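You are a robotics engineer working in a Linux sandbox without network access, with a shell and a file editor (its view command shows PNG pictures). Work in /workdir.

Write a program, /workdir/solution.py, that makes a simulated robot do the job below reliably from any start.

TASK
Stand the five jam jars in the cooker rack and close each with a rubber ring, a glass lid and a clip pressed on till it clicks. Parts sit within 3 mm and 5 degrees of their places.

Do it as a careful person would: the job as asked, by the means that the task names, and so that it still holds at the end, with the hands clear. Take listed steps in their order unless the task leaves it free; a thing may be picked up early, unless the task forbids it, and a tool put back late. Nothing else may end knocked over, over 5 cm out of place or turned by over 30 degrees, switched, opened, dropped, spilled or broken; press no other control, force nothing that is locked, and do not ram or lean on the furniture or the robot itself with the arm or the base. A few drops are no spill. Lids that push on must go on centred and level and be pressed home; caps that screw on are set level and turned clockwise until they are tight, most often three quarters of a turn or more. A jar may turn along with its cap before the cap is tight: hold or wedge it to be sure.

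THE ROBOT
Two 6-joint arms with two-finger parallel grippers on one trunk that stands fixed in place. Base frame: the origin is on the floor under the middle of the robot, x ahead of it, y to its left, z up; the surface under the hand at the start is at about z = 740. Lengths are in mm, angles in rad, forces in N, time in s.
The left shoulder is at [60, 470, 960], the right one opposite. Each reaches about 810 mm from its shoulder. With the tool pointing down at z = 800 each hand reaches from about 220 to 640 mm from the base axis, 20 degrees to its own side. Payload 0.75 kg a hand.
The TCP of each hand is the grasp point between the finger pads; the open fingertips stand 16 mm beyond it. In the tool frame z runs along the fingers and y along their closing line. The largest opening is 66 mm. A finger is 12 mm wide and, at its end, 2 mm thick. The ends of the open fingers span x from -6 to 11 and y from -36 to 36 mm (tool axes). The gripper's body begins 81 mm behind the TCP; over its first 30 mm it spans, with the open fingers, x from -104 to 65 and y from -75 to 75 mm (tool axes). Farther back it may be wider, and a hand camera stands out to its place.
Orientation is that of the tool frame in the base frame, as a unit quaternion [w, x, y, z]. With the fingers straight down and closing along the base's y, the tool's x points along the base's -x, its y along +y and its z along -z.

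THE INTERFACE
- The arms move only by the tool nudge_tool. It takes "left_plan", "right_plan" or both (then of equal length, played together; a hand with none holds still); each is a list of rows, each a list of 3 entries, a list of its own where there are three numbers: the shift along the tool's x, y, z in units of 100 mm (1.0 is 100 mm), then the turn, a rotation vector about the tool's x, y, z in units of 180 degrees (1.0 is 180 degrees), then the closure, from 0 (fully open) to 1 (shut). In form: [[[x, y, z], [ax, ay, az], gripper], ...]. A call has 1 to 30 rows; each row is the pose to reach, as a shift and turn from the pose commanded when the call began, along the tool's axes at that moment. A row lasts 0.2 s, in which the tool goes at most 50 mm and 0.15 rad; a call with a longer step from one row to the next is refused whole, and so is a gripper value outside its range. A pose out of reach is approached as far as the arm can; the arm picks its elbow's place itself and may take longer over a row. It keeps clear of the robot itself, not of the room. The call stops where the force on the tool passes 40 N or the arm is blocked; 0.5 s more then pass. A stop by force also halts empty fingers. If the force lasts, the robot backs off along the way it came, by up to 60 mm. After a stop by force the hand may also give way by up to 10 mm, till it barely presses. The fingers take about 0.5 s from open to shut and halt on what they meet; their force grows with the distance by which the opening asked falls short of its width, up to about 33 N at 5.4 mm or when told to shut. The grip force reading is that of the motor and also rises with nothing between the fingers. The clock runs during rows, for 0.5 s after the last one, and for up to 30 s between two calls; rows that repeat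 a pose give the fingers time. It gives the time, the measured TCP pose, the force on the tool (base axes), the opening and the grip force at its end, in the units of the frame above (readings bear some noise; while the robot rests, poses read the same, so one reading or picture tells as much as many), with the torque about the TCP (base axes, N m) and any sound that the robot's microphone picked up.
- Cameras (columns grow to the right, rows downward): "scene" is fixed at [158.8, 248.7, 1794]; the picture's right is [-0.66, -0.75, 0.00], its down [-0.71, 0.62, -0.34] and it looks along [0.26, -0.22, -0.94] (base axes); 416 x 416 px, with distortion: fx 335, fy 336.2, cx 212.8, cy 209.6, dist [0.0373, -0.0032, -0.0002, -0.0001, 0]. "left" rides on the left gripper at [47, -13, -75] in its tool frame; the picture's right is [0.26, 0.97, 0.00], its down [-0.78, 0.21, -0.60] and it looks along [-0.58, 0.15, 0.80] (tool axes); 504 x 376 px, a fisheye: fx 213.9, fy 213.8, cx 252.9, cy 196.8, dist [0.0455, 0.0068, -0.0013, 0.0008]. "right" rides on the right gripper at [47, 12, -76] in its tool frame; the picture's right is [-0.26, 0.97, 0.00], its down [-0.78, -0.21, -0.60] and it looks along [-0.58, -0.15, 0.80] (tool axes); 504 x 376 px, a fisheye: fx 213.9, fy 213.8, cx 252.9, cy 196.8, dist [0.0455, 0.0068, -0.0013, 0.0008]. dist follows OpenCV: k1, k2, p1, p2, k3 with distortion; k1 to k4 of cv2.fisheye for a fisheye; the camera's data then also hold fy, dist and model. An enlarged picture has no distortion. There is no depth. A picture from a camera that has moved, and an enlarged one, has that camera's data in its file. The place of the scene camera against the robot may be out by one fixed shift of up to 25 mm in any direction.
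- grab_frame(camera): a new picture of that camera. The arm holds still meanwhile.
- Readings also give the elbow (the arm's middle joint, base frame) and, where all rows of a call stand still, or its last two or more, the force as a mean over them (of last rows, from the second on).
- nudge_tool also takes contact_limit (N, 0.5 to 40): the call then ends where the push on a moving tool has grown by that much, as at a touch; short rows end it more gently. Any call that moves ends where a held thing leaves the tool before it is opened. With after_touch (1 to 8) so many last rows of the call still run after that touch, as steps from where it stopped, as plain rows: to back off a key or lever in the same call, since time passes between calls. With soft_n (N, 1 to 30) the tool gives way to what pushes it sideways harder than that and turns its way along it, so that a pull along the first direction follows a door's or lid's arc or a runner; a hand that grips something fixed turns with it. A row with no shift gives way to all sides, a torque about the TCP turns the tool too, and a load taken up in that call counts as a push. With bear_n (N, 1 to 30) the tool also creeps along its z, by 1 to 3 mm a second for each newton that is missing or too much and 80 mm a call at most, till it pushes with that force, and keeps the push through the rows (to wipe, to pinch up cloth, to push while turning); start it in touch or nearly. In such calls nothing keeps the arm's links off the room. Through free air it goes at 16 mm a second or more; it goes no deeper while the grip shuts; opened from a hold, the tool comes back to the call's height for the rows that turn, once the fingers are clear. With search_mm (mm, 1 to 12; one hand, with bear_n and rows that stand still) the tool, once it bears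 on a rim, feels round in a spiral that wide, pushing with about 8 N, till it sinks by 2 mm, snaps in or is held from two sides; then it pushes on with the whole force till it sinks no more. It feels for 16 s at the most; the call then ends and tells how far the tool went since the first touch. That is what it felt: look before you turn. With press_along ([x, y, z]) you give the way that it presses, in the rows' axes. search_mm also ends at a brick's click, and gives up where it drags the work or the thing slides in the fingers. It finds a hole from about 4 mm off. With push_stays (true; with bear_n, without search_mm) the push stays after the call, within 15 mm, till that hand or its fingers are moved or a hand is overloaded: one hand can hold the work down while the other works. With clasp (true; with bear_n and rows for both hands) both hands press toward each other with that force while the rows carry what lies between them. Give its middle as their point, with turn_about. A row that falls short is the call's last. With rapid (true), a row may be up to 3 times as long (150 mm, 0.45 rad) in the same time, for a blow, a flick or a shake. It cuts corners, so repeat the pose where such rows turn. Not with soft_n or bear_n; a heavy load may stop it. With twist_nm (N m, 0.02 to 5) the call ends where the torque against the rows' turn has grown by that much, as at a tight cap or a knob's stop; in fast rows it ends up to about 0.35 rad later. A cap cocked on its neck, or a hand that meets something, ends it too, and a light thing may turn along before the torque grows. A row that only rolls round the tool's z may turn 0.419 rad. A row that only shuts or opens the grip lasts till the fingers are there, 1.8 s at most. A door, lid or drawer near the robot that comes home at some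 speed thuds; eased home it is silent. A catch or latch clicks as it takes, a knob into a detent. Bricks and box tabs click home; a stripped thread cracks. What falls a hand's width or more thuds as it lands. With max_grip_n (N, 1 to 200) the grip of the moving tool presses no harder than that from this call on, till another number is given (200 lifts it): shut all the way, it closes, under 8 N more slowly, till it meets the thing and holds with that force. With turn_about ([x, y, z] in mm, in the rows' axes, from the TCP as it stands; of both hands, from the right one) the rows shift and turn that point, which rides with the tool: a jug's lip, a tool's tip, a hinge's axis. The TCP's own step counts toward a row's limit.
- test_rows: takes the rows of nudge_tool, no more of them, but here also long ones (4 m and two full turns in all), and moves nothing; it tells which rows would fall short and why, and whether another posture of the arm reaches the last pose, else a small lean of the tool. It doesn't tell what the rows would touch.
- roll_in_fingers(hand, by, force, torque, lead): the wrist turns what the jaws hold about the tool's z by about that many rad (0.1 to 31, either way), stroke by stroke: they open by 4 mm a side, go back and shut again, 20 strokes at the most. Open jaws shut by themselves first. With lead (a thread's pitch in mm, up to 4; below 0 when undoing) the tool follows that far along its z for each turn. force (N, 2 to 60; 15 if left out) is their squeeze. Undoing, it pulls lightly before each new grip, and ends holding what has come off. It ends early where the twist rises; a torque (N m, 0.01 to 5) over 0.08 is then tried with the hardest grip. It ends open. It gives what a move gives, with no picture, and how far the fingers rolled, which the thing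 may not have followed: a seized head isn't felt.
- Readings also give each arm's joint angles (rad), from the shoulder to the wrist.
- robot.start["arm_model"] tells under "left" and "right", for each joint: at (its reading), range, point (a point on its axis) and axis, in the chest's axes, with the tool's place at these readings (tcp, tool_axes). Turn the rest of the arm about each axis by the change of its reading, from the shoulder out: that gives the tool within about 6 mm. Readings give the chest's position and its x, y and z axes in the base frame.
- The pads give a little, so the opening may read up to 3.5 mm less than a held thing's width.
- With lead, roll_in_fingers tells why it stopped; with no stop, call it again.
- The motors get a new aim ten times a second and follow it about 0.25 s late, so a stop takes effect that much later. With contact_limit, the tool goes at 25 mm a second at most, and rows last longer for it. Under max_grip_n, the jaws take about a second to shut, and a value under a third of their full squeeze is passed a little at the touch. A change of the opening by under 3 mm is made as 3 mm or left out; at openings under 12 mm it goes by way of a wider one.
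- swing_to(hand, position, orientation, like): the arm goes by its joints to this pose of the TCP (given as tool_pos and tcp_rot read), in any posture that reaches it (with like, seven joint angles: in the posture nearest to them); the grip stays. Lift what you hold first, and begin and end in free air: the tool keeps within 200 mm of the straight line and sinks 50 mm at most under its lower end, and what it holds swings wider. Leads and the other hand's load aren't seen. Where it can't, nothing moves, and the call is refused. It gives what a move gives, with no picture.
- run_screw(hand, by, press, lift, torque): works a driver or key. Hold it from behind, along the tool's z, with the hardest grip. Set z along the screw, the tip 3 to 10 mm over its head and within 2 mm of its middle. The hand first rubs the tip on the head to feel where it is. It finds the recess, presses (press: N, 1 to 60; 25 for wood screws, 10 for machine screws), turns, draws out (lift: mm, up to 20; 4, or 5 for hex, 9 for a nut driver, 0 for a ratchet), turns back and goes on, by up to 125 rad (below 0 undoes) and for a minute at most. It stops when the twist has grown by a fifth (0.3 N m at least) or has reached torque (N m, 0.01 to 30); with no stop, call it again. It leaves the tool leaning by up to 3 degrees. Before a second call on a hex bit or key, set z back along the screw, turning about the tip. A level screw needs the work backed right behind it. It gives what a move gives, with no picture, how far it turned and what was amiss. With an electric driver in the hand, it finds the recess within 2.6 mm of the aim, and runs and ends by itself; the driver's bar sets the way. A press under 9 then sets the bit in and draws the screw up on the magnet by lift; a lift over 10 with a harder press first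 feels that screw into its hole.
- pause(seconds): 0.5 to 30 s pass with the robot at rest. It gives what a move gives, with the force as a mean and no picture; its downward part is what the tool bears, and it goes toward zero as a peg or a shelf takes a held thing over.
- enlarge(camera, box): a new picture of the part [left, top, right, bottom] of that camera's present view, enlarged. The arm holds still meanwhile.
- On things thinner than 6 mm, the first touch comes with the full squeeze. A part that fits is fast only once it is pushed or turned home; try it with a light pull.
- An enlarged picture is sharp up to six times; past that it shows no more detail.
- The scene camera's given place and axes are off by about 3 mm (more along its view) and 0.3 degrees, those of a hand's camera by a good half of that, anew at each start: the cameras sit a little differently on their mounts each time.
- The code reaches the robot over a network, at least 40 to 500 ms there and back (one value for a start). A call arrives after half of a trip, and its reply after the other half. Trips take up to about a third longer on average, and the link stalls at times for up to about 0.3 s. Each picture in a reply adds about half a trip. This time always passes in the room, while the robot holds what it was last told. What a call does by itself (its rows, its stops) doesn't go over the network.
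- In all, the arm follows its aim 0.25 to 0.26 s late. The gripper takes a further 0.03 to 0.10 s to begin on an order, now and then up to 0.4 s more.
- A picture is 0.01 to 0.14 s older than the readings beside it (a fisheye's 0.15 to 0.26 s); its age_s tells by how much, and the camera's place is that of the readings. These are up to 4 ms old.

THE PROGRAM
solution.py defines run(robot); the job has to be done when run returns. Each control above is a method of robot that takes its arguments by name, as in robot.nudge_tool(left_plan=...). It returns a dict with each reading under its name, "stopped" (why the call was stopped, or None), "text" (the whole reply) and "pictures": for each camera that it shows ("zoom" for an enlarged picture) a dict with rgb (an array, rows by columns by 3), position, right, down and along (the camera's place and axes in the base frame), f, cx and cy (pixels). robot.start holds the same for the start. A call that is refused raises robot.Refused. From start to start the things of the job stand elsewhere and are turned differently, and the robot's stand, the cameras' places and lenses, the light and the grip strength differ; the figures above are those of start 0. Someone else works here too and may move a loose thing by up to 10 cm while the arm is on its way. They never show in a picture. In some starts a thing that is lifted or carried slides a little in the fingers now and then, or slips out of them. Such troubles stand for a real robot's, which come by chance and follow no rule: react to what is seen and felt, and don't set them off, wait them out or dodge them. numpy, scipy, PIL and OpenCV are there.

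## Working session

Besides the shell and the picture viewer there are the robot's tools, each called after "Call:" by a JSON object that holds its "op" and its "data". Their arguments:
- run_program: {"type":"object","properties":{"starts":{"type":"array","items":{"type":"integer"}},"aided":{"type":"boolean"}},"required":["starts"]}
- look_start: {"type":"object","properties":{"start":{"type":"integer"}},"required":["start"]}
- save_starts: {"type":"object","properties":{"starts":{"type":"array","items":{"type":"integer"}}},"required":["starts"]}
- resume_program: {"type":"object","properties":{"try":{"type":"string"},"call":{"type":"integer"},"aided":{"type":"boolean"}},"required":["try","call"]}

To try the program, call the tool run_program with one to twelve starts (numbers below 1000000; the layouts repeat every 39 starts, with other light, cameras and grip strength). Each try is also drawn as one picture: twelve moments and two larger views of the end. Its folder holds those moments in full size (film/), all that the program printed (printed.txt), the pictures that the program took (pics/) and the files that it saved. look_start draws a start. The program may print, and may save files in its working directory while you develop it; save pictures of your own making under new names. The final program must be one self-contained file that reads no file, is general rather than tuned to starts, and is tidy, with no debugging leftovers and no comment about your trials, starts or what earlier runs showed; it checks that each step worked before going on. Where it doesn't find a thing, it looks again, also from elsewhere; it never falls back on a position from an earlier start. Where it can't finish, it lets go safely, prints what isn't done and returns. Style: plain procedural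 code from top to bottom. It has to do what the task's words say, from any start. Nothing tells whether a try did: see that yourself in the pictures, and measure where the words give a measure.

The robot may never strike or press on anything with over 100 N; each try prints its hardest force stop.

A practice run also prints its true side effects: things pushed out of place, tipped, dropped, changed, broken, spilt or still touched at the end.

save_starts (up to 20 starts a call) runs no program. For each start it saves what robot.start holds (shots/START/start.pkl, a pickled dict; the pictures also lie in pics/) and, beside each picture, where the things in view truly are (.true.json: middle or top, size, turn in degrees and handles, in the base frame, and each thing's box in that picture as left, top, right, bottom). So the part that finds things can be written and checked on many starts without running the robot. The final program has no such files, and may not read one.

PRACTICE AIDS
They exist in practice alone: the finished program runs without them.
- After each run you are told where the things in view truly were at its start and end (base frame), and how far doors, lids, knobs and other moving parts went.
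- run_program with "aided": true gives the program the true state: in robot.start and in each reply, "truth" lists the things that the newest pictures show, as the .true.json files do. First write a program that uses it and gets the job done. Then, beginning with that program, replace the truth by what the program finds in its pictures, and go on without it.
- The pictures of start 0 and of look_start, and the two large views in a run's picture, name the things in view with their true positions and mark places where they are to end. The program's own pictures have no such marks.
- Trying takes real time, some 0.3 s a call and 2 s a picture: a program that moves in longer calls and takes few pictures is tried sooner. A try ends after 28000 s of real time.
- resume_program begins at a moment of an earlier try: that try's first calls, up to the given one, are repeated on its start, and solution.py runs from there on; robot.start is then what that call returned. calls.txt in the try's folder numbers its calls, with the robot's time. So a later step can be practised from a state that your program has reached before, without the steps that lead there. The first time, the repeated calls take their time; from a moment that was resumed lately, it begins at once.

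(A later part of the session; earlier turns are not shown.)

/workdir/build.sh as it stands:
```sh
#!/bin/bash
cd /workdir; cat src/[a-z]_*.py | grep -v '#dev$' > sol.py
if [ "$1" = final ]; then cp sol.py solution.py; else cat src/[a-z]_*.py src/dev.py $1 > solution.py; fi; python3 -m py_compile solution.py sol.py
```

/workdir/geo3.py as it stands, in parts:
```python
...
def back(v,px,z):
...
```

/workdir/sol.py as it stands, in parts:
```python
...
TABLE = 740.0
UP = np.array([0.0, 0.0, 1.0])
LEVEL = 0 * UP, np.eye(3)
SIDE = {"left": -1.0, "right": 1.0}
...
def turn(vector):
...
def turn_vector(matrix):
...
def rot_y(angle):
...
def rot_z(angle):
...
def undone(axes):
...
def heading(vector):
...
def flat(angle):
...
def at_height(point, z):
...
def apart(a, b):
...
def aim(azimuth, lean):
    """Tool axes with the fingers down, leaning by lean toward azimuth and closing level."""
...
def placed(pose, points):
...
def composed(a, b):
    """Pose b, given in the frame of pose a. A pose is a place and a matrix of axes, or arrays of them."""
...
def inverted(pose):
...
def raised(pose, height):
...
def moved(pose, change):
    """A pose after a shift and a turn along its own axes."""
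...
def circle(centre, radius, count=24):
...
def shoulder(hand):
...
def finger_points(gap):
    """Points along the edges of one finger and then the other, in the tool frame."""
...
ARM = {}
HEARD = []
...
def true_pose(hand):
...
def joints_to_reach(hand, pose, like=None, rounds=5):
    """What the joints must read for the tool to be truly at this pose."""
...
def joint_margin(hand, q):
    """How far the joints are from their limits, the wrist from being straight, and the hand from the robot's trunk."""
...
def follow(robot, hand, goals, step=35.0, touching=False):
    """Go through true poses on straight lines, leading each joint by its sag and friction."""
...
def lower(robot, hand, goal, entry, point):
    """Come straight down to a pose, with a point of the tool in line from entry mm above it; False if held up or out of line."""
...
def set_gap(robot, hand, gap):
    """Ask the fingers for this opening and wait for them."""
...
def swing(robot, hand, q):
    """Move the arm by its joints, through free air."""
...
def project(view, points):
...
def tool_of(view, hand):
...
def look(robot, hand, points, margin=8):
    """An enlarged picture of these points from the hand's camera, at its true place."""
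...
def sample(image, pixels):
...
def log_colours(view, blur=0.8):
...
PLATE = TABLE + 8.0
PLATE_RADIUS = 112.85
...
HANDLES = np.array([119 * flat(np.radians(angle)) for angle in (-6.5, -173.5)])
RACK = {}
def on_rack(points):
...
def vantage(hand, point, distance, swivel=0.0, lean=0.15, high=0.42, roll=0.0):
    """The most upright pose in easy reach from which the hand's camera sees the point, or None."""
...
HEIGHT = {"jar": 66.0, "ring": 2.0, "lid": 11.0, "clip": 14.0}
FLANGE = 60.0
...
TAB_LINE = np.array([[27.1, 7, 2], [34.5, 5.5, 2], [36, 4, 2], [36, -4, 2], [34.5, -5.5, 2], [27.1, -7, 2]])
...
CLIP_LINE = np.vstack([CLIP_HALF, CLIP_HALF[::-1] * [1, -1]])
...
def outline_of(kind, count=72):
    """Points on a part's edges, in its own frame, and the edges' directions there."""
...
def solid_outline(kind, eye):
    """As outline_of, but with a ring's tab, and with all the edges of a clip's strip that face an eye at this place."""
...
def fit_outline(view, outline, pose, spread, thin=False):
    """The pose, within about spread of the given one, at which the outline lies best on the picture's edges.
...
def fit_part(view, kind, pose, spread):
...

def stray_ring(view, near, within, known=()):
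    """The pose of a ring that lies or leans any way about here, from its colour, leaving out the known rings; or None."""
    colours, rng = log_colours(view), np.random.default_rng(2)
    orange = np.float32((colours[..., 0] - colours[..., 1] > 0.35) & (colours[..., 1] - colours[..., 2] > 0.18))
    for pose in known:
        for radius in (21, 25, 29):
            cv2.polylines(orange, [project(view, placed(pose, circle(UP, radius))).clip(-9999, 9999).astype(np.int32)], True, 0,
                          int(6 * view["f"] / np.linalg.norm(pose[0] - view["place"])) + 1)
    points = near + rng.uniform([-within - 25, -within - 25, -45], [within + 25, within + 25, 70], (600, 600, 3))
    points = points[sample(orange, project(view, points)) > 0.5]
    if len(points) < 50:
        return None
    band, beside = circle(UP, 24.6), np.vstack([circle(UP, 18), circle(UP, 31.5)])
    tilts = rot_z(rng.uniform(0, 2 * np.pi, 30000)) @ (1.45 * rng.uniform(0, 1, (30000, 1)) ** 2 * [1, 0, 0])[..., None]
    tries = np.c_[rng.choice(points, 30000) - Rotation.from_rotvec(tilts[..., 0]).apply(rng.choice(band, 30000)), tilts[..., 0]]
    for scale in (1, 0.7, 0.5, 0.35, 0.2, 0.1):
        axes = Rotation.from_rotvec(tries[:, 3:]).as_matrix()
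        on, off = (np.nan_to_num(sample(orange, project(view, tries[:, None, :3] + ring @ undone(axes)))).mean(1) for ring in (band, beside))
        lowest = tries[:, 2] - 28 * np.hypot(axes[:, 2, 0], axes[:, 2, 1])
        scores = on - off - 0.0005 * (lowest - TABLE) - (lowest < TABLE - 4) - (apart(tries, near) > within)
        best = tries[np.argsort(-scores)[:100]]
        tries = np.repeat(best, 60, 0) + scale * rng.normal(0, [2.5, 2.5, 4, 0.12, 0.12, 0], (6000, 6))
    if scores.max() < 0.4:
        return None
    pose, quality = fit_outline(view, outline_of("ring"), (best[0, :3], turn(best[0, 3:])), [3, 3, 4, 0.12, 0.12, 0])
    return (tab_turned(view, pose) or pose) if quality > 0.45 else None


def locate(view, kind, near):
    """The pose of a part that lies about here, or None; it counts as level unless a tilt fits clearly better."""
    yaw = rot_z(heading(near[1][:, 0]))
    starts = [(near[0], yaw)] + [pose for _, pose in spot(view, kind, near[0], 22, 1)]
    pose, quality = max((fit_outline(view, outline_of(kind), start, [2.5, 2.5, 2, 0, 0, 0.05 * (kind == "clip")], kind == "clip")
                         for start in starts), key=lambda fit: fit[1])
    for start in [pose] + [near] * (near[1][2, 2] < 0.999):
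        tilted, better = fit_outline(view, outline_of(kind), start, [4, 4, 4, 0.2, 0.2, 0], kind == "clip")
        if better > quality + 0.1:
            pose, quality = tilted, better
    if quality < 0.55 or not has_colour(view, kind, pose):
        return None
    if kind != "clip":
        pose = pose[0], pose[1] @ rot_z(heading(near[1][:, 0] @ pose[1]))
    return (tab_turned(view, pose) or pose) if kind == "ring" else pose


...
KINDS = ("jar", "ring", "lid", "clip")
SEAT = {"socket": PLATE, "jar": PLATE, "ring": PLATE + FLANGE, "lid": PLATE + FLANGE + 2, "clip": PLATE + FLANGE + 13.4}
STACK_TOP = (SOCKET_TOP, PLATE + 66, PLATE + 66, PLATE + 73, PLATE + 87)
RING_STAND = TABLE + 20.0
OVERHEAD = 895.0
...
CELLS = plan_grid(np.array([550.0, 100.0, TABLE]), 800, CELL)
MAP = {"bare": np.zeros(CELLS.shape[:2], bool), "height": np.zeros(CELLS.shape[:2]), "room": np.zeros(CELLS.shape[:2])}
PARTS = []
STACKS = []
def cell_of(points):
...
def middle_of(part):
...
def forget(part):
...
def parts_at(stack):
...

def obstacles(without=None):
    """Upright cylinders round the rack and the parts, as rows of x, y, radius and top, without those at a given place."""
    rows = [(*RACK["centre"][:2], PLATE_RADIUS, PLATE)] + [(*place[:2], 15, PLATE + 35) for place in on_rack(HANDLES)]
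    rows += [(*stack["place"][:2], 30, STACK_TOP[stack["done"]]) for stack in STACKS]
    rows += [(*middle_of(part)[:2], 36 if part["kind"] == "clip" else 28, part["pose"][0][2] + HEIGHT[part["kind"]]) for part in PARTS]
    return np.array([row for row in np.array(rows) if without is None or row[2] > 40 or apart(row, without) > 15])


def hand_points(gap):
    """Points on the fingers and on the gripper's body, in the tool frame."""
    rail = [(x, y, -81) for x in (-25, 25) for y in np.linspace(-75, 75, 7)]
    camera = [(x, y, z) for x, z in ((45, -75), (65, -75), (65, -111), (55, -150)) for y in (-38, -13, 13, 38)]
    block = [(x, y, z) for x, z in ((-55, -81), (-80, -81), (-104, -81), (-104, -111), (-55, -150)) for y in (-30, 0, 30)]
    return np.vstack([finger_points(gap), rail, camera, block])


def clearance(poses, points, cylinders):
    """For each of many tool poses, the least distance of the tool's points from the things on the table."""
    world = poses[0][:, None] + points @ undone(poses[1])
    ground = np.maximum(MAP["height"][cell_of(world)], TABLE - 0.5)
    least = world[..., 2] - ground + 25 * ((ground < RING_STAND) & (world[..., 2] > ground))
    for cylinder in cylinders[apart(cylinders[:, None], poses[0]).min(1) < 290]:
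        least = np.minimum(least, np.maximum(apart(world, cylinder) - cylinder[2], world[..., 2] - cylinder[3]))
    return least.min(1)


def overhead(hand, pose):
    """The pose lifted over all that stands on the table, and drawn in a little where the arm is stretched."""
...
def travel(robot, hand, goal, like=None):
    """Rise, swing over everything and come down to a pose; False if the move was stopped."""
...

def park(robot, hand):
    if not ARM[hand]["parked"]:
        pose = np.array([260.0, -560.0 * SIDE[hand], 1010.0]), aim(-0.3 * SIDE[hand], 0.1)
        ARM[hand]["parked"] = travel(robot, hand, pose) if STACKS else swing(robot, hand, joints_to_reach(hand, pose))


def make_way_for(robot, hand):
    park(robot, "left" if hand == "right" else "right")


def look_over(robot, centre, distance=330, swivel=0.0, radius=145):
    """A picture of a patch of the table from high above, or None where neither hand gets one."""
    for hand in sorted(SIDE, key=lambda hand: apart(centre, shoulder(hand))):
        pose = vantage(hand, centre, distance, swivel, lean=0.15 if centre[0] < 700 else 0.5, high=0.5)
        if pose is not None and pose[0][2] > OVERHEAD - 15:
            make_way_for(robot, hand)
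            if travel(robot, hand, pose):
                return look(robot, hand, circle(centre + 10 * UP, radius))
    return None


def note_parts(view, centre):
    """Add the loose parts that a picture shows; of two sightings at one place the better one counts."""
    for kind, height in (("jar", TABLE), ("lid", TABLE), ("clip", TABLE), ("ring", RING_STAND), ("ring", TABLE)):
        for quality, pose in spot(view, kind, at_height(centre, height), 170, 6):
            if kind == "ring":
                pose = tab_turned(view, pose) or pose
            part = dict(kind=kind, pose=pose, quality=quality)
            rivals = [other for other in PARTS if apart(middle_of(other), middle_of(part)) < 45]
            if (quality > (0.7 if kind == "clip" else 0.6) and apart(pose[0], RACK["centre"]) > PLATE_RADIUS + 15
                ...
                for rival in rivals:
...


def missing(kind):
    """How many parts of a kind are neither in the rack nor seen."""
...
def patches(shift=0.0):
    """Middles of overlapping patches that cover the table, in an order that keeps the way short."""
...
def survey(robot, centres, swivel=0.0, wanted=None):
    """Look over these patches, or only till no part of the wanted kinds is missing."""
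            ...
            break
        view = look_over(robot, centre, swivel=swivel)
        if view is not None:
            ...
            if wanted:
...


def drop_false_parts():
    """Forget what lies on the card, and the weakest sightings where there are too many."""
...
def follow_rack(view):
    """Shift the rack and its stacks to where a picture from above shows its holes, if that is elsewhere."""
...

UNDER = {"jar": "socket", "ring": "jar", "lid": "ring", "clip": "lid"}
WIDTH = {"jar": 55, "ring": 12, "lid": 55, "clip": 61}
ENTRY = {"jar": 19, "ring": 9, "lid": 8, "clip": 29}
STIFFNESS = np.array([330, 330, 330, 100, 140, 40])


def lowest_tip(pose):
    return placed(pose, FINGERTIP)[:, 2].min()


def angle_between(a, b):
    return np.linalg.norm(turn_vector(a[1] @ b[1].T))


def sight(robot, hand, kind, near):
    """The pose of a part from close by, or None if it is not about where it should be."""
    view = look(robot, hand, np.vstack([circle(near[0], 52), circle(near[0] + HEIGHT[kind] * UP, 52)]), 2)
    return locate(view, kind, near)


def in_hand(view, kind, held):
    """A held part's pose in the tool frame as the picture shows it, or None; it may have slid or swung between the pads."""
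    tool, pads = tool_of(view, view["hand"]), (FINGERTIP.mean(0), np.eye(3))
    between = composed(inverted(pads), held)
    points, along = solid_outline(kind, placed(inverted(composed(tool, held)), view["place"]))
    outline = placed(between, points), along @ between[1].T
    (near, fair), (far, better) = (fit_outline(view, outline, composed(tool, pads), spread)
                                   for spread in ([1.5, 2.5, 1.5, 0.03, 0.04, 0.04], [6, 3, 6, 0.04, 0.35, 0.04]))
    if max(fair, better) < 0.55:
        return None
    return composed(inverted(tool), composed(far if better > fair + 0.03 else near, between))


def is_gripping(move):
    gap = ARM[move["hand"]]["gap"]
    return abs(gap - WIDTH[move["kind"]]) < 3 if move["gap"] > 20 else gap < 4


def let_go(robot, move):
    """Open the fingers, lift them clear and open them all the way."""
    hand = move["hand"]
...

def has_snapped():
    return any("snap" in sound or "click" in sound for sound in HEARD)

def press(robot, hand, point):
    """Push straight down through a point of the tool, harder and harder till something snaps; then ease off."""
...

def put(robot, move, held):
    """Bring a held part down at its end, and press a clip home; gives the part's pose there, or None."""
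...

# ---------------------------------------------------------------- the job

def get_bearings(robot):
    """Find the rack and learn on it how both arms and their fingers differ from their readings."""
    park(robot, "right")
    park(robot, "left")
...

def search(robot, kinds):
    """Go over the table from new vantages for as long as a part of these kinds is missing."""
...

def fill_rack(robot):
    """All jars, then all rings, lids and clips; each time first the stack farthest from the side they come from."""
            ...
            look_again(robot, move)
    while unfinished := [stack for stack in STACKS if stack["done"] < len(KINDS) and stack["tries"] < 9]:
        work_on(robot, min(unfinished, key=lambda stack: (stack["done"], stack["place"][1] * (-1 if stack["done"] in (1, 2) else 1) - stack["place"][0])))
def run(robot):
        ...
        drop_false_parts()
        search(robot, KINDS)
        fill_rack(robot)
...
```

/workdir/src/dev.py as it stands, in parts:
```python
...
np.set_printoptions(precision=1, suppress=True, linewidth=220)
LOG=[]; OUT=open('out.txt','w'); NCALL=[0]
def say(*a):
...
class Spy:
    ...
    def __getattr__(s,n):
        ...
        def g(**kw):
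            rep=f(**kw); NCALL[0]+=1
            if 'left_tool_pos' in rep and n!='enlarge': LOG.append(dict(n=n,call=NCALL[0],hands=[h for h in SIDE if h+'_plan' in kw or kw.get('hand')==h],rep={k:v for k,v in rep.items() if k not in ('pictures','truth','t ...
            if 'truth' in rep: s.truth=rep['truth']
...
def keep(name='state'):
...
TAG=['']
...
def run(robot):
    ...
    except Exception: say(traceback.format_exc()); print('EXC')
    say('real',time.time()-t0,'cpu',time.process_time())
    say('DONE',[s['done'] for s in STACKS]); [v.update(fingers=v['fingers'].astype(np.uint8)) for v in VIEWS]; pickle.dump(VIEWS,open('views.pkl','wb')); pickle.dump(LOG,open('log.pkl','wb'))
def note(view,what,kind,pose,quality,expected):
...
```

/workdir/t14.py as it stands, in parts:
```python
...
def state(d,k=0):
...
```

View /workdir/v/a.png

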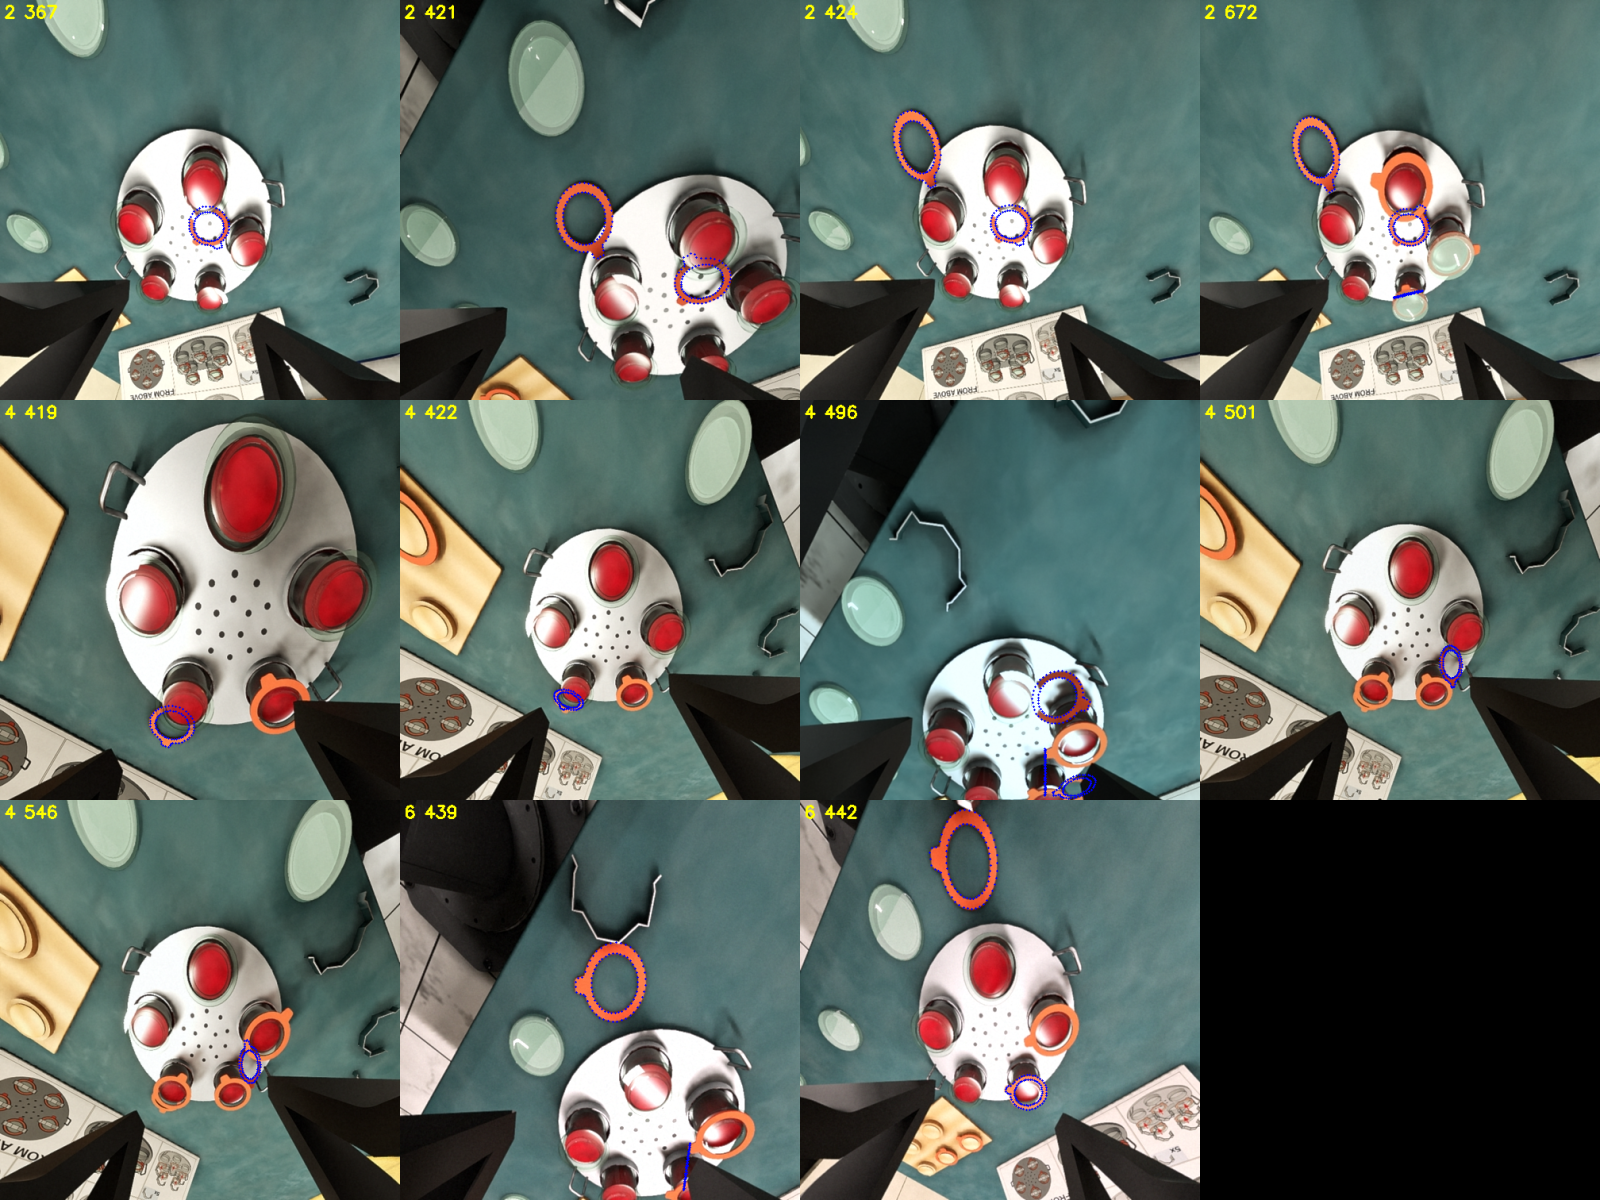

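```bash
cd /workdir && python3 - <<'E'
p='src/c_parts.py'; s=open(p).read()
a=s.index('def stray_ring('); b=s.index('def locate(view')
s=s[:a]+'''def orange_in(view, known):
    """Where a picture shows rubber that belongs to none of the known rings."""
    colours = log_colours(view)
    orange = np.float32((colours[..., 0] - colours[..., 1] > 0.35) & (colours[..., 1] - colours[..., 2] > 0.18))
    for pose in known:
        for line in [circle(UP, radius) for radius in (21, 25, 29)] + [TAB_LINE]:
            cv2.polylines(orange, [project(view, placed(pose, line)).clip(-9999, 9999).astype(np.int32)], True, 0,
                          int(6 * view["f"] / np.linalg.norm(pose[0] - view["place"])) + 1)
    return cv2.GaussianBlur(orange, (0, 0), 1.0)


def stray_ring(views, near, within, known):
    """The pose of an unknown ring that lies or leans any way about here, from its colour in several pictures; or None."""
    masks, rng = [orange_in(view, known) for view in views], np.random.default_rng(2)

    def orange(points):
        return np.mean([np.nan_to_num(sample(mask, project(view, points))) for mask, view in zip(masks, views)], 0)

    points = at_height(near, TABLE) + rng.uniform([-within - 25, -within - 25, 0], [within + 25, within + 25, 100], (900, 900, 3))
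    points = points[orange(points) > 0.55]
    if len(points) < 10:
        return None
    band, beside = circle(UP, 24.6), np.vstack([circle(UP, 19), circle(UP, 30.2)])
    tilts = rot_z(rng.uniform(0, 2 * np.pi, 30000))[:, :, 0] * 1.5 * rng.uniform(0, 1, (30000, 1)) ** 1.5
    tries = np.c_[rng.choice(points, 30000) - Rotation.from_rotvec(tilts).apply(rng.choice(band, 30000)), tilts]
    for scale in (1, 0.7, 0.5, 0.35, 0.2, 0.1, 0.05, 0):
        axes = undone(Rotation.from_rotvec(tries[:, 3:]).as_matrix())
        scores = orange(tries[:, None, :3] + band @ axes).mean(1) - orange(tries[:, None, :3] + beside @ axes).mean(1)
        best = tries[np.argsort(-scores)[:80]]
        tries = np.repeat(best, 50, 0) + scale * rng.normal(0, [2.5, 2.5, 4, 0.12, 0.12, 0], (4000, 6))
    pose = best[0, :3], turn(best[0, 3:])
    note(views[0], "stray", "ring", pose, scores.max(), (0 * UP, np.eye(3)))  #dev
    if scores.max() < 0.3:
        return None
    outward = circle(0 * UP, 1, 120)
    tab = np.mean([orange(placed(pose, (r * outward + UP) @ rot_z(side))[None])[0] for r in (31, 33.5) for side in (-0.1, 0, 0.1)], 0)
    return pose[0], pose[1] @ rot_z(heading(outward[tab.argmax()]))


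'''+s[b:]
open(p,'w').write(s)

p='src/d_world.py'; s=open(p).read()
a=s.index('def obstacles('); b=s.index('def hand_points')
s=s[:a]+'''def obstacles(without=None):
    """Upright cylinders round what stands on the rack and the table, as rows of x, y, radius and top, without those at a given place."""
    rows = [(*place[:2], 15, PLATE + 35) for place in on_rack(HANDLES)]
    rows += [(*stack["place"][:2], 29.5, STACK_TOP[stack["done"]]) for stack in STACKS]
    rows += [(*middle_of(part)[:2], 36 if part["kind"] == "clip" else 28, part["pose"][0][2] + HEIGHT[part["kind"]]) for part in PARTS]
    return np.array([row for row in np.array(rows) if without is None or apart(row, without) > 10])


def ground_under(points):
    return np.maximum(MAP["height"][cell_of(points)], np.where(apart(points, RACK["centre"]) < PLATE_RADIUS + 3, PLATE, TABLE))


'''+s[b:]
s=s.replace('''    ground = np.maximum(MAP["height"][cell_of(world)], TABLE - 0.5)
    least = world[..., 2] - ground + 25 * ((ground < RING_STAND) & (world[..., 2] > ground))
''','''    ground = ground_under(world)
    least = world[..., 2] - ground + 25 * ((ground < RING_STAND) & (world[..., 2] > ground - 3))
''')
s=s.replace('''    for cylinder in cylinders[apart(cylinders[:, None], poses[0]).min(1) < 290]:''','''    for cylinder in cylinders[apart(cylinders[:, None], poses[0]).min(1) < 220]:''')
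a=s.index('def park('); b=s.index('def note_parts')
s=s[:a]+'''def park(robot, hand):
    pose = np.array([260.0, -560.0 * SIDE[hand], 1010.0]), aim(-0.3 * SIDE[hand], 0.1)
    for _ in range(2):
        if not ARM[hand]["parked"]:
            ARM[hand]["parked"] = travel(robot, hand, pose) if STACKS else swing(robot, hand, joints_to_reach(hand, pose))
    return ARM[hand]["parked"]


def make_way_for(robot, hand):
    return park(robot, "left" if hand == "right" else "right")


def look_over(robot, centre, swivel=0.0, aside=0.0):
    """A picture of a patch of the table from high above, or from a little aside; None where neither hand gets one."""
    for hand in sorted(SIDE, key=lambda hand: apart(centre, shoulder(hand))):
        pose = vantage(hand, centre + aside, 330, swivel, lean=0.15 if centre[0] < 700 else 0.5, high=0.5)
        if pose is not None and pose[0][2] > OVERHEAD - 15 and make_way_for(robot, hand) and travel(robot, hand, pose):
            return look(robot, hand, circle(centre + 10 * UP, 145))
    return None


'''+s[b:]
s=s.replace("view = look_over(robot, centre, swivel=swivel)","view = look_over(robot, centre, swivel)")
s+='''

def look_for_stray_ring(robot, centre):
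    views = [look_over(robot, centre, aside=70 * flat(angle)) for angle in (0, 2.1, 4.2)]
    known = [part["pose"] for part in PARTS if part["kind"] == "ring"]
    known += [(at_height(stack["place"], SEAT["ring"]), rot_z(stack["tab"])) for stack in STACKS if stack["done"] > 1]
    pose = stray_ring(views, centre, 150, known) if all(views) else None
    if pose is not None and MAP["height"][cell_of(pose[0])] < TABLE + 40:
        PARTS.append(dict(kind="ring", pose=pose, quality=1.0))
'''
open(p,'w').write(s)
E
cat > src/e_plan.py <<'E'


# ---------------------------------------------------------------- choosing a hand, a hold and a way

YAWS = np.radians(np.arange(0, 360, 15))
SUMS = (np.arange(24)[:, None] + np.arange(24)) % 24
LEANS = ((8, 0.3), (20, 0.0), (32, 0.2), (43, 0.6), (53, 1.5))
FINGERTIP = np.array([[-1.35, 0, 16], [9, 0, 16]])
HOVER = 45.0
RELAY_COST = 3.0
ASTRIDE = np.array([7.0, 0, 0]), rot_y(-np.pi / 2)
ONE_TURN = np.where(YAWS == 0, 0, np.inf)


def tips_at(point, axes):
    """The tool pose with these axes whose fingertips stand on both sides of a point and reach down to its height."""
    place = point - axes @ [3.85 - 4.1 * np.clip(axes[2, 0] / 0.48, -1, 1), 0, 16]
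    return place + (point[2] - placed((place, axes), FINGERTIP)[:, 2].min()) * UP, axes


def new_hold(pose, gap, widths, cost, pinch=None):
    """A tool pose in a part's frame, the opening before and on the part, the cost by turn about the part, and any point pinched."""
    return dict(pose=pose, gap=gap, widths=widths, cost=cost + 0 * YAWS, pinch=pinch)


def by_the_tab(azimuth, lean, depth, cost):
    """A hold on the edges of a ring's tab, close to its root, where the tab is widest; the inner corners reach this far below it."""
    axes = aim(azimuth, np.radians(lean))
    corner, higher = finger_points(0)[[0, 4] if azimuth else [2, 6]] @ axes.T
    overhang = max(0, (corner[0] - higher[0]) / (higher[2] - corner[2])) * (depth + 2)
    return new_hold((np.array([27.5 + overhang, 0, -depth]) - corner, axes), 30, (8, 15.5), cost + ONE_TURN)


def pinches(point, wall, widths, cost):
    """Holds on a wall that runs this way through a point; they serve to move a part, not to fit it."""
    return [new_hold(tips_at(point, aim(azimuth, np.radians(lean))), 17, widths, cost + extra, point)
            for azimuth in (wall, wall + np.pi) for lean, extra in LEANS + ((48, 1.0), (60, 2.0), (67, 2.5))]


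def holds_of(kind):
    """Glass is taken across from any side. A ring stays round only when held by its tab. A clip is fitted by its legs."""
    if kind == "ring":
        holds = [by_the_tab(np.pi, lean, min(2.7, 8 - 10.35 * np.sin(np.radians(lean))), cost) for lean, cost in LEANS]
        holds += [by_the_tab(np.pi, lean, 2, 2.0) for lean in (0, -12)]
        holds += [by_the_tab(0.0, lean, 2, 2.0 + cost) for lean, cost in LEANS]
        return holds + pinches(np.array([24.6, 0, -2]), np.pi / 2, (2.5, 10), np.where(np.cos(YAWS) < 0.8, 2.0, np.inf))
    if kind == "clip":
        axes = aim(0.0, np.radians(-40))
        holds = [new_hold((np.array([-6.0, 0, 6]) - axes @ FINGERTIP.mean(0), axes), 66, (58, 64), ONE_TURN)]
        for a, b in ((CLIP_LINE[k], CLIP_LINE[k + 1]) for k in (2, 4, 5, 6, 8)):
            holds += pinches(at_height((a + b) / 2, 7), heading(b - a), (0.5, 4), 0.3 + ONE_TURN)
        return holds
    return [new_hold(tips_at((48 if kind == "jar" else 2) * UP, aim(0.0, np.radians(lean))), 66, (52, 58), cost) for lean, cost in LEANS]


HOLDS = {kind: holds_of(kind) for kind in KINDS}


def tool_for(frames, hold):
    """The tool's pose on a part in this frame, or in each of many; a pinch stays upright on a part that leans."""
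    if hold["pinch"] is not None:
        axes = rot_z(heading(frames[1][..., 0]))
        frames = frames[0] + (frames[1] - axes) @ hold["pinch"], axes
    return composed(frames, hold["pose"])


def reach_cost(hand, poses):
    """How awkward it is for the arm to come down to each pose; infinite where it cannot."""
    q = joints_to_reach(hand, poses, rounds=2)
    margin = joint_margin(hand, q)
    for higher in (raised(poses, HOVER), overhead(hand, poses)) if margin.max() > 0 else ():
        there = joints_to_reach(hand, higher, q, rounds=2)
        margin = np.where((joint_margin(hand, there) > 0) & (abs(there - q)[[3, 5]].max(0) < 0.9), margin, -1)
    return np.where(margin > 0, 4.4 * np.exp(-margin / 0.08) + 0.3 * q[3] ** 2 + 0.03 * q[5] ** 2, np.inf)


def strain(holds, frames, cylinders):
    """Costs by hand, hold and frame of having the tool at a part that lies in each of these frames."""
    poses = [tool_for(frames, hold) for hold in holds]
    room = np.array([clearance(pose, hand_points(hold["gap"]), cylinders) - 2 for pose, hold in zip(poses, holds)])
    poses = tuple(np.concatenate(part) for part in zip(*poses))
    if any(hold["gap"] < 66 for hold in holds):
        room = np.minimum(room, clearance(raised(poses, HOVER), finger_points(66), cylinders).reshape(room.shape))
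    reach = np.array([reach_cost(hand, poses).reshape(room.shape) for hand in SIDE])
    return reach + np.where(room > 0, 4 * np.exp(-abs(room) / 5), np.inf)


def turned_round(pose, turns=YAWS):
    return composed(pose, (0 * UP, rot_z(turns)))


def seat_of(kind, stack):
    """The frames, by yaw, that a part may have on a stack."""
    return composed(turned_round((at_height(stack["place"], SEAT[kind]), np.eye(3))), ASTRIDE if kind == "clip" else LEVEL)


def tab_cost(angle):
    """The cost of a clip whose legs stand square to this angle from a ring's tab."""
    gap = np.degrees(np.arcsin(abs(np.cos(angle))))
    return np.where(gap < 32, np.inf, 0.5 * (gap < 48))


def seat_costs(kind, stack, holds):
    """Costs by hand, hold, the hold's turn about the part, and yaw of putting a part on a stack."""
    cylinders, fitting = obstacles(stack["place"]), [hold for hold in holds if hold["pinch"] is None]
    costs = np.full((2, len(holds), 24, 24), np.inf)
    costs[:, :len(fitting)] = strain(fitting, seat_of(kind, stack), cylinders)[..., SUMS]
    if kind == "clip":
        costs += tab_cost(YAWS - stack["tab"])
    if kind == "ring":
        for_clip = strain(HOLDS["clip"][:1], seat_of("clip", stack), cylinders)[:, 0, SUMS] + tab_cost(YAWS)[:, None]
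        for_clip = np.minimum(for_clip.min(1), 8).sum(0)
        costs += for_clip - for_clip.min()
    return costs


def pick_costs(part, cylinders):
    """Costs by hand, hold and turn of taking a part."""
    holds = HOLDS[part["kind"]]
    return strain(holds, turned_round(part["pose"]), cylinders) + [hold["cost"] for hold in holds]


def free_spots():
    """Places on the bare table near the robot, well clear of everything."""
    spots, cylinders = CELLS[::4, ::4][MAP["room"][::4, ::4] > 44], np.vstack([obstacles(), (*RACK["centre"][:2], PLATE_RADIUS, PLATE)])
    spots = spots[((apart(spots[:, None], cylinders) - cylinders[:, 2]).min(1) > 46) & (spots[:, 0] < 520) & (abs(spots[:, 1]) < 420)]
    chosen = []
    for place in sorted(spots, key=lambda place: abs(place[1]) + 0.5 * abs(place[0] - 330)):
        if all(apart(place, other) > 25 + 2 * len(chosen) for other in chosen):
            chosen.append(place)
    return chosen


def cheapest(parts, picks, ends, tries=0):
    """The cheapest move of one of the parts to one of the ends, each given as (costs, frames, stack); varied after many tries."""
    totals = np.array(picks)[:, None] + np.array([costs.min(-1) for costs, _, _ in ends])
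    totals += np.random.default_rng(tries).uniform(0, max(0, tries - 3), (len(parts), 1) + totals.shape[2:4] + (1,))
    p, e, h, f, o = np.unravel_index(totals.argmin(), totals.shape)
    (costs, frames, stack), kind = ends[e], parts[p]["kind"]
    y = costs[h, f, o].argmin()
    return dict(cost=totals.min(), part=parts[p], kind=kind, hand=list(SIDE)[h], hold=HOLDS[kind][f], turn=YAWS[o],
                stack=stack, end=(frames[0][y], frames[1][y]))


def plan_move(parts, stack, directly=True):
    """The next move that brings one of the parts to a stack: directly, or to a place from where that goes well.

    Such a place is a free spot on the table or, for a ring, another open jar.
    """
    kind = parts[0]["kind"]
    holds = HOLDS[kind]
    picks = [pick_costs(part, obstacles(middle_of(part))) for part in parts]
    seat = seat_costs(kind, stack, holds)
    ends = [(seat if directly else seat + np.inf, seat_of(kind, stack), stack)]
    if max(seat.min(), np.min(picks)) < np.inf and cheapest(parts, picks, ends)["cost"] > RELAY_COST + np.min(picks) + 0.5:
        onward = (seat.min(-1) + [hold["cost"] for hold in holds])[..., None]
        frames = [turned_round((place, np.eye(3))) for place in free_spots()]
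        relays = [(strain(holds, at, obstacles())[..., SUMS], at, None) for at in frames]
        for jar in STACKS if kind == "ring" else ():
            if jar["done"] == 1 and jar is not stack and not parts_at(jar):
                relays.append((seat_costs(kind, jar, holds), seat_of(kind, jar), jar))
        for costs, frames, jar in relays:
            worth = np.minimum((costs + onward).min((0, 1, 2)), seat.min() + 12)
            ends.append((costs + worth + RELAY_COST, frames, jar))
    move = cheapest(parts, picks, ends, stack["tries"])
    return move if move["cost"] < np.inf else None


def in_the_racks_lee(part):
    """Whether a part will be much harder to take once the rack is full."""
    rack = obstacles()[:len(HANDLES) + len(STACKS)]
    full = np.vstack([rack, [(*stack["place"][:2], 30, STACK_TOP[-1]) for stack in STACKS]])
    return pick_costs(part, full).min() > pick_costs(part, rack).min() + RELAY_COST
E
python3 - <<'E'
p='/workdir/src/f_job.py'; s=open(p).read()
a=s.index('UNDER = '); b=s.index('def has_snapped')
s=s[:a]+'''UNDER = {"jar": "socket", "ring": "jar", "lid": "ring", "clip": "lid"}
ENTRY = {"jar": 19, "ring": 20, "lid": 8, "clip": 29}
STIFFNESS = np.array([330, 330, 330, 100, 140, 40])
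PADS = FINGERTIP.mean(0) - 4 * UP, np.eye(3)
SLIDES = [np.array([x, 0, z, 0, pitch, 0]) for x in (0, -4, 4) for z in (0, 5) for pitch in (0, -0.25, 0.25)]
TAB_TAPER = 0.4


def lowest_tip(pose):
    return placed(pose, FINGERTIP)[:, 2].min()


def angle_between(a, b):
    return np.linalg.norm(turn_vector(a[1] @ b[1].T))


def sight(robot, hand, kind, near):
    """The pose of a part from close by, or None if it is not about where it should be."""
    view = look(robot, hand, np.vstack([circle(near[0], 52), circle(near[0] + HEIGHT[kind] * UP, 52)]), 2)
    return locate(view, kind, near)


def in_hand(view, move, held):
    """A held part's pose in the tool frame as the picture shows it, or None; it may have slid or swung between the pads.

    The fingers hide most of a ring, but close further as its tapered tab slides out; it levels itself on the jar.
    """
    kind, hand = move["kind"], move["hand"]
    if kind == "ring":
        held = composed(held, (np.array([(ARM[hand]["gap"] - move["grip"]) / TAB_TAPER, 0, 0]), np.eye(3)))
        move["grip"] = ARM[hand]["gap"]
    tool, between, fits = tool_of(view, hand), composed(inverted(PADS), held), []
    points, along = solid_outline(kind, placed(inverted(composed(tool, held)), view["place"]))
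    outline, pads = (placed(between, points), along @ between[1].T), composed(tool, PADS)
    for slide in SLIDES[:1] if kind == "ring" else SLIDES:
        spread = [2, 1.5, 0.5, 0.02, 0.02, 0.04] if kind == "ring" else [2.5, 2, 2.5, 0.02, 0.12 if fits else 0.03, 0.04]
        pose, quality = fit_outline(view, outline, moved(pads, slide), spread)
        fits.append((quality - 0.008 * np.linalg.norm(pose[0] - pads[0]) - 0.1 * angle_between(pose, pads) - 0.04 * bool(fits), pose))
    score, pose = max(fits, key=lambda fit: fit[0])
    note(view, "held" if pose is fits[0][1] else "HELD WIDE", kind, composed(pose, between), score, composed(tool, held))  #dev
    if score < 0.3:
        return held if kind == "ring" else None
    return composed(inverted(tool), composed(pose, between))


def is_gripping(move):
    low, high = move["hold"]["widths"]
    return low < ARM[move["hand"]]["gap"] < high


def rise(robot, hand, height):
    return true_pose(hand)[0][2] > OVERHEAD - 30 or follow(robot, hand, [raised(true_pose(hand), height)], 8)


def let_go(robot, move):
    """Open the fingers, lift them clear and open them all the way."""
    hand = move["hand"]
    set_gap(robot, hand, move["hold"]["gap"])
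    ARM[hand]["load"] = np.zeros((0, 3))
    rise(robot, hand, HOVER)
    if move["hold"]["gap"] < 66:
        set_gap(robot, hand, 66)


def take(robot, move):
    """Shut the fingers on a part; gives its pose in the tool frame, or None with the hand open and clear."""
    hand, kind, part, hold = move["hand"], move["kind"], move["part"], move["hold"]
    planned = tool_for(turned_round(part["pose"], move["turn"]), hold)
    if not (make_way_for(robot, hand) and travel(robot, hand, raised(planned, HOVER), joints_to_reach(hand, planned))):
        return None
    pose = sight(robot, hand, kind, part["pose"])
    if pose is None:
        forget(part)
        return None
    part.update(pose=pose, quality=2.0, seated=False)
    goal = tool_for(turned_round(pose, move["turn"]), hold)
    if apart(goal[0], planned[0]) > 10 or angle_between(goal, planned) > 0.25:
        return None
    if hold["gap"] < 66:
        set_gap(robot, hand, hold["gap"])
    entry = np.clip(pose[0][2] + min(HEIGHT[kind], FLANGE) + 3 - lowest_tip(goal), 7, 22)
    if lower(robot, hand, goal, entry, FINGERTIP.mean(0)):
        set_gap(robot, hand, 0)
        move["grip"] = ARM[hand]["gap"]
        forget(part)
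        say("grip", kind, ARM[hand]["gap"], "miss", true_pose(hand)[0] - goal[0], "F", ARM[hand]["force"])  #dev
        if is_gripping(move):
            return composed(inverted(true_pose(hand)), pose)
    say("NOT GRIPPED", true_pose(hand)[0] - goal[0], "F", ARM[hand]["force"])  #dev
    let_go(robot, move)
    return None


'''+s[b:]
a=s.index('def put(robot'); b=s.index('# ---------------------------------------------------------------- the job')
s=s[:a]+'''def come_over(robot, move, goal, height):
    """Carry the held part to this height over a pose of the tool; False if it is no longer in the fingers as it was taken."""
    hand = move["hand"]
    return is_gripping(move) and travel(robot, hand, raised(goal, height), joints_to_reach(hand, goal)) and is_gripping(move)


def fit_on(robot, move, held):
    """Bring a held part down on its stack, and press a clip home; gives the part's pose there, or None."""
    hand, kind, stack, end = move["hand"], move["kind"], move["stack"], move["end"]
    below = at_height(stack["place"], SEAT[UNDER[kind]]), np.eye(3)
    for _ in range(3):
        if not come_over(robot, move, composed(end, inverted(held)), ENTRY[kind] + 27):
            return None
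        points = placed(composed(true_pose(hand), held), outline_of(kind)[0])
        view = look(robot, hand, np.vstack([points, placed(below, outline_of(UNDER[kind])[0])]), 20)
        held, before = in_hand(view, move, held), held
        seen, quality = fit_outline(view, outline_of(UNDER[kind]), below, [4, 4, 1.5 * (kind in ("lid", "clip")), 0, 0, 0])
        note(view, "under", UNDER[kind], seen, quality, below)  #dev
        if held is None or quality < 0.45:
            return None
        if angle_between(held, before) > 0.1:
            costs = seat_costs(kind, stack, [dict(move["hold"], pose=inverted(held))])[list(SIDE).index(hand), 0, 0]
            if costs.min() == np.inf:
                return None
            end = tuple(part[costs.argmin()] for part in seat_of(kind, stack))
            continue
        there = end[0] + seen[0] - below[0], end[1]
        goal = raised(composed(there, inverted(held)), 1.5 if kind == "ring" else -1.0)
        point = placed(held, [-15, 0, 7] if kind == "clip" else 0 * UP)
        HEARD.clear()
        down = lower(robot, hand, goal, ENTRY[kind], point)
        say("down", down, "miss", placed(true_pose(hand), point) - placed(goal, point), "F", ARM[hand]["force"], ARM[hand]["gap"])  #dev
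        if down and (kind != "clip" or press(robot, hand, point)):
            return there
        rise(robot, hand, 32)
    return None


def set_down(robot, hand, goal):
    """Lower a held part to where it can rest; one that has slid down in the fingers gets there earlier."""
    if not travel(robot, hand, raised(goal, HOVER), joints_to_reach(hand, goal)):
        return False
    lower(robot, hand, goal, 12, FINGERTIP.mean(0))
    return ARM[hand]["gap"] > 0.4 and true_pose(hand)[0][2] < goal[0][2] + 20


def is_seated(kind, pose, end):
    return abs(pose[0][2] - end[0][2]) < 2.5 and apart(pose[0], end[0]) < (6 if kind == "jar" else 3.5) and pose[1][2, 2] > np.cos(0.07)


def carry_out(robot, move):
    """Make one move and look at the result; False if it did not work. A part that will not go on is put back."""
    hand, kind, stack = move["hand"], move["kind"], move["stack"]
    TAG[0] = kind  #dev
    say("MOVE", kind, hand, round(np.degrees(np.arcsin(-move["hold"]["pose"][1][2, 0]))), move["hold"]["gap"], move["cost"], move["part"]["pose"][0], "->", move["end"][0], "seat" if stack else "relay")  #dev
    held = take(robot, move)
    if held is None:
        return False
    taken_at, end = true_pose(hand), None
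    ARM[hand]["load"] = placed(held, circle(0 * UP, 34, 8))
    rise(robot, hand, 32)
    if stack:
        end = fit_on(robot, move, held)
    elif is_gripping(move) and set_down(robot, hand, tool_for(turned_round(move["end"], move["turn"]), move["hold"])):
        end = move["end"]
    worked = end is not None
    if not worked: say("PUT FAILED", ARM[hand]["gap"])  #dev
    if not worked and ARM[hand]["gap"] > 0.4 and set_down(robot, hand, taken_at):
        end = move["part"]["pose"]
    let_go(robot, move)
    if end is None:
        return False
    snapped = worked and kind == "clip" and stack is not None
    if snapped: view = look(robot, hand, placed(end, outline_of(kind)[0]), 35); note(view, "left", kind, *fit_part(view, kind, end, [3, 3, 3, .1, .1, .1]), end); lid = at_height(stack["place"], SEAT["lid"]), np.eye(3); note(view, "  on", "lid", *fit_part(view, "lid", lid, [3, 3, 3, 0, 0, 0]), lid)  #dev
    pose = end if snapped else sight(robot, hand, kind, end)
    if pose is not None:
        PARTS.append(dict(kind=kind, pose=pose, quality=2.0, seated=snapped or (worked and kind != "clip" and is_seated(kind, pose, end))))
    return worked and pose is not None


'''+s[b:]
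a=s.index('def search('); b=s.index('def fill_rack')
s=s[:a]+'''def search(robot, kinds, near):
    """Go over the table from new vantages, the nearest first, for as long as a part of these kinds is missing."""
    for shift, swivel in ((80, 0.5), (0, 0.0), (-60, -0.5)):
        survey(robot, sorted(patches(shift), key=lambda centre: apart(centre, near) // 200), swivel, kinds)


def look_again(robot, move):
    """After a move has failed: see whether the rack has shifted, what stands on it, and where a lost part lies."""
    kind, stack = move["kind"], move["stack"]
    TAG[0] = "again"  #dev
    places = [at_height(place, TABLE) for place in (move["part"]["pose"][0], true_pose(move["hand"])[0])]
    survey(robot, places[:1 + (apart(*places) > 100)], 0.0, [kind])
    view = look_over(robot, RACK["centre"]) if "grip" in move else None
    if view is not None:
        follow_rack(view)
        if stack and kind != "clip" and missing(kind) > 0 and not parts_at(stack):
            seat = at_height(stack["place"], SEAT[kind]), np.eye(3)
            pose = locate(view, kind, seat)
            if pose is not None:
                PARTS.append(dict(kind=kind, pose=pose, quality=1.0, seated=is_seated(kind, pose, seat)))
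    for centre in [at_height(RACK["centre"], TABLE)] + places:
        if kind == "ring" and missing(kind) > 0:
            look_for_stray_ring(robot, centre)
    search(robot, [kind], places[1])


def work_on(robot, stack):
    """Take one step toward the next part of a stack."""
    kind = KINDS[stack["done"]]
    here = [part for part in parts_at(stack) if part["kind"] == kind]
    for part in here:
        if part.get("seated"):
            forget(part)
            stack.update(done=stack["done"] + 1, tries=0, place=at_height(part["pose"][0], PLATE) if kind != "clip" else stack["place"])
            if kind == "ring":
                stack["tab"] = heading(part["pose"][1][:, 0])
            return
    stack["tries"] += 1
    parts = here or [part for part in PARTS if part["kind"] == kind]
    move = plan_move(parts, stack) if parts else None
    if move is None:
        say("NO MOVE", kind, [part["pose"][0] for part in parts])  #dev
        stack["tries"] = MOST_TRIES
    elif not carry_out(robot, move):
        look_again(robot, move)


'''+s[b:]
s=s.replace('stack["tries"] < 9]','stack["tries"] < MOST_TRIES]').replace('search(robot, KINDS)','search(robot, KINDS, RACK["centre"])')
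s=s.replace('''# ---------------------------------------------------------------- the job
''','''# ---------------------------------------------------------------- the job

MOST_TRIES = 9

''')
open(p,'w').write(s)
p='/workdir/src/dev.py'; s=open(p).read()
s=s.replace("            rep=f(**kw); NCALL[0]+=1\n","            if NCALL[0]>CAP[0]: raise RuntimeError('cap')\n            rep=f(**kw); NCALL[0]+=1\n").replace("NCALL=[0]","NCALL=[0]; CAP=[1200]")
s=s.replace("    say('real'","    keep('end'); say('real'")
open(p,'w').write(s)
E
./build.sh exp/full.py; cat > t15.py <<'E'
import pickle,sys,glob,time
from sol import *
from t14 import state
def show(m):
    h=m['hold']; return f"{m['hand'][0].upper()}{np.degrees(np.arcsin(-h['pose'][1][2,0])):.0f}{'p' if h['pinch'] is not None else 'f' if m['kind']=='ring' and h['cost'][0]>=2 else ''}:{m['cost']:.1f}"+('' if m['stack'] is CUR[0] else f">({m['end'][0][0]:.0f},{m['end'][0][1]:.0f}{'j' if m['stack'] else ''})")
CUR=[None]
def order(stack): return stack["place"][1] * (-1 if stack["done"] in (1, 2) else 1) - stack["place"][0]
if __name__=='__main__':
 for d in sys.argv[1:]:
    state('runs/'+d); drop_false_parts(); print(d,len(free_spots())); [st.update(tab=0,tries=0) for st in STACKS]
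    for p in PARTS:
        if p['kind']=='ring' and p['pose'][1][0,0]==1: p['pose']=(p['pose'][0],rot_z(np.pi))
        if in_the_racks_lee(p): m=plan_move([p],STACKS[0],False); print('   lee',p['kind'],p['pose'][0],m and show(m)); p['pose']=m['end'] if m else p['pose']
    for kind in KINDS:
        out=[]; t=time.time()
        for st in sorted(STACKS,key=order):
            CUR[0]=st
            for _ in range(4):
                m=plan_move([p for p in PARTS if p['kind']==kind],st)
                if m is None: out.append('NONE'); break
                out.append(show(m))
                if m['stack'] is st:
                    forget(m['part']); st['done']+=1
                    if kind=='ring': st['tab']=heading(m['end'][1][:,0])
                    break
                m['part']['pose']=m['end']
            out.append('|')
        print('  ',kind,' '.join(out),f'{time.time()-t:.0f}s',flush=True)
E
(OMP_NUM_THREADS=1 timeout 560 python3 t15.py 018_start{0,1,2,3,4} > /tmp/a.txt 2>&1 &  OMP_NUM_THREADS=1 timeout 560 python3 t15.py 018_start{8,5,6,7,9} > /tmp/b.txt 2>&1; wait); cat /tmp/a.txt /tmp/b.txt
```

```text
018_start0 18
   jar L43:3.1 | L43:2.1 | L32:0.3 | L20:0.3 | L43:1.8 | 0s
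   ring R20:1.3 | R20:1.6 | R20:0.5 | R20:0.5 | R8:0.4 | 1s
   lid R32:1.0 | R32:0.7 | R20:0.3 | R20:0.3 | R20:0.4 | 0s
Traceback (most recent call last):
  File "/workdir/t15.py", line 21, in <module>
    out.append(show(m))
               ~~~~^^^
  File "/workdir/t15.py", line 5, in show
    h=m['hold']; return f"{m['hand'][0].upper()}{np.degrees(np.arcsin(-h['pose'][1][2,0])):.0f}{'p' if h['pinch'] is not None else 'f' if m['kind']=='ring' and h['cost'][0]>=2 else ''}:{m['cost']:.1f}"+('' if m['stack'] is CUR[0] else f">({m['end'][0][0]:.0f},{m['end'][0][1]:.0f}{'j' if m['stack'] else ''})")
                                                                                                                                                                                                                                                ~~~~~~~~~~~^^^
IndexError: invalid index to scalar variable.
018_start8 14
   jar R20:0.1 | L53:4.4 | L32:0.6 | L32:0.5 | L43:3.4 | 0s
   ring R32:3.5 | R32:4.5 | R20:0.4 | R20:0.9 | R20:0.1 | 2s
   lid L32:0.7 | R43:1.5 | R32:0.6 | R20:0.3 | R20:0.3 | 0s
Traceback (most recent call last):
  File "/workdir/t15.py", line 19, in <module>
    m=plan_move([p for p in PARTS if p['kind']==kind],st)
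  File "/workdir/sol.py", line 1166, in plan_move
    move = cheapest(parts, picks, ends, stack["tries"])
  File "/workdir/sol.py", line 1143, in cheapest
    stack=stack, end=(frames[0][y], frames[1][y]))
                      ~~~~~~~~~^^^
IndexError: index 13 is out of bounds for axis 0 with size 3
```

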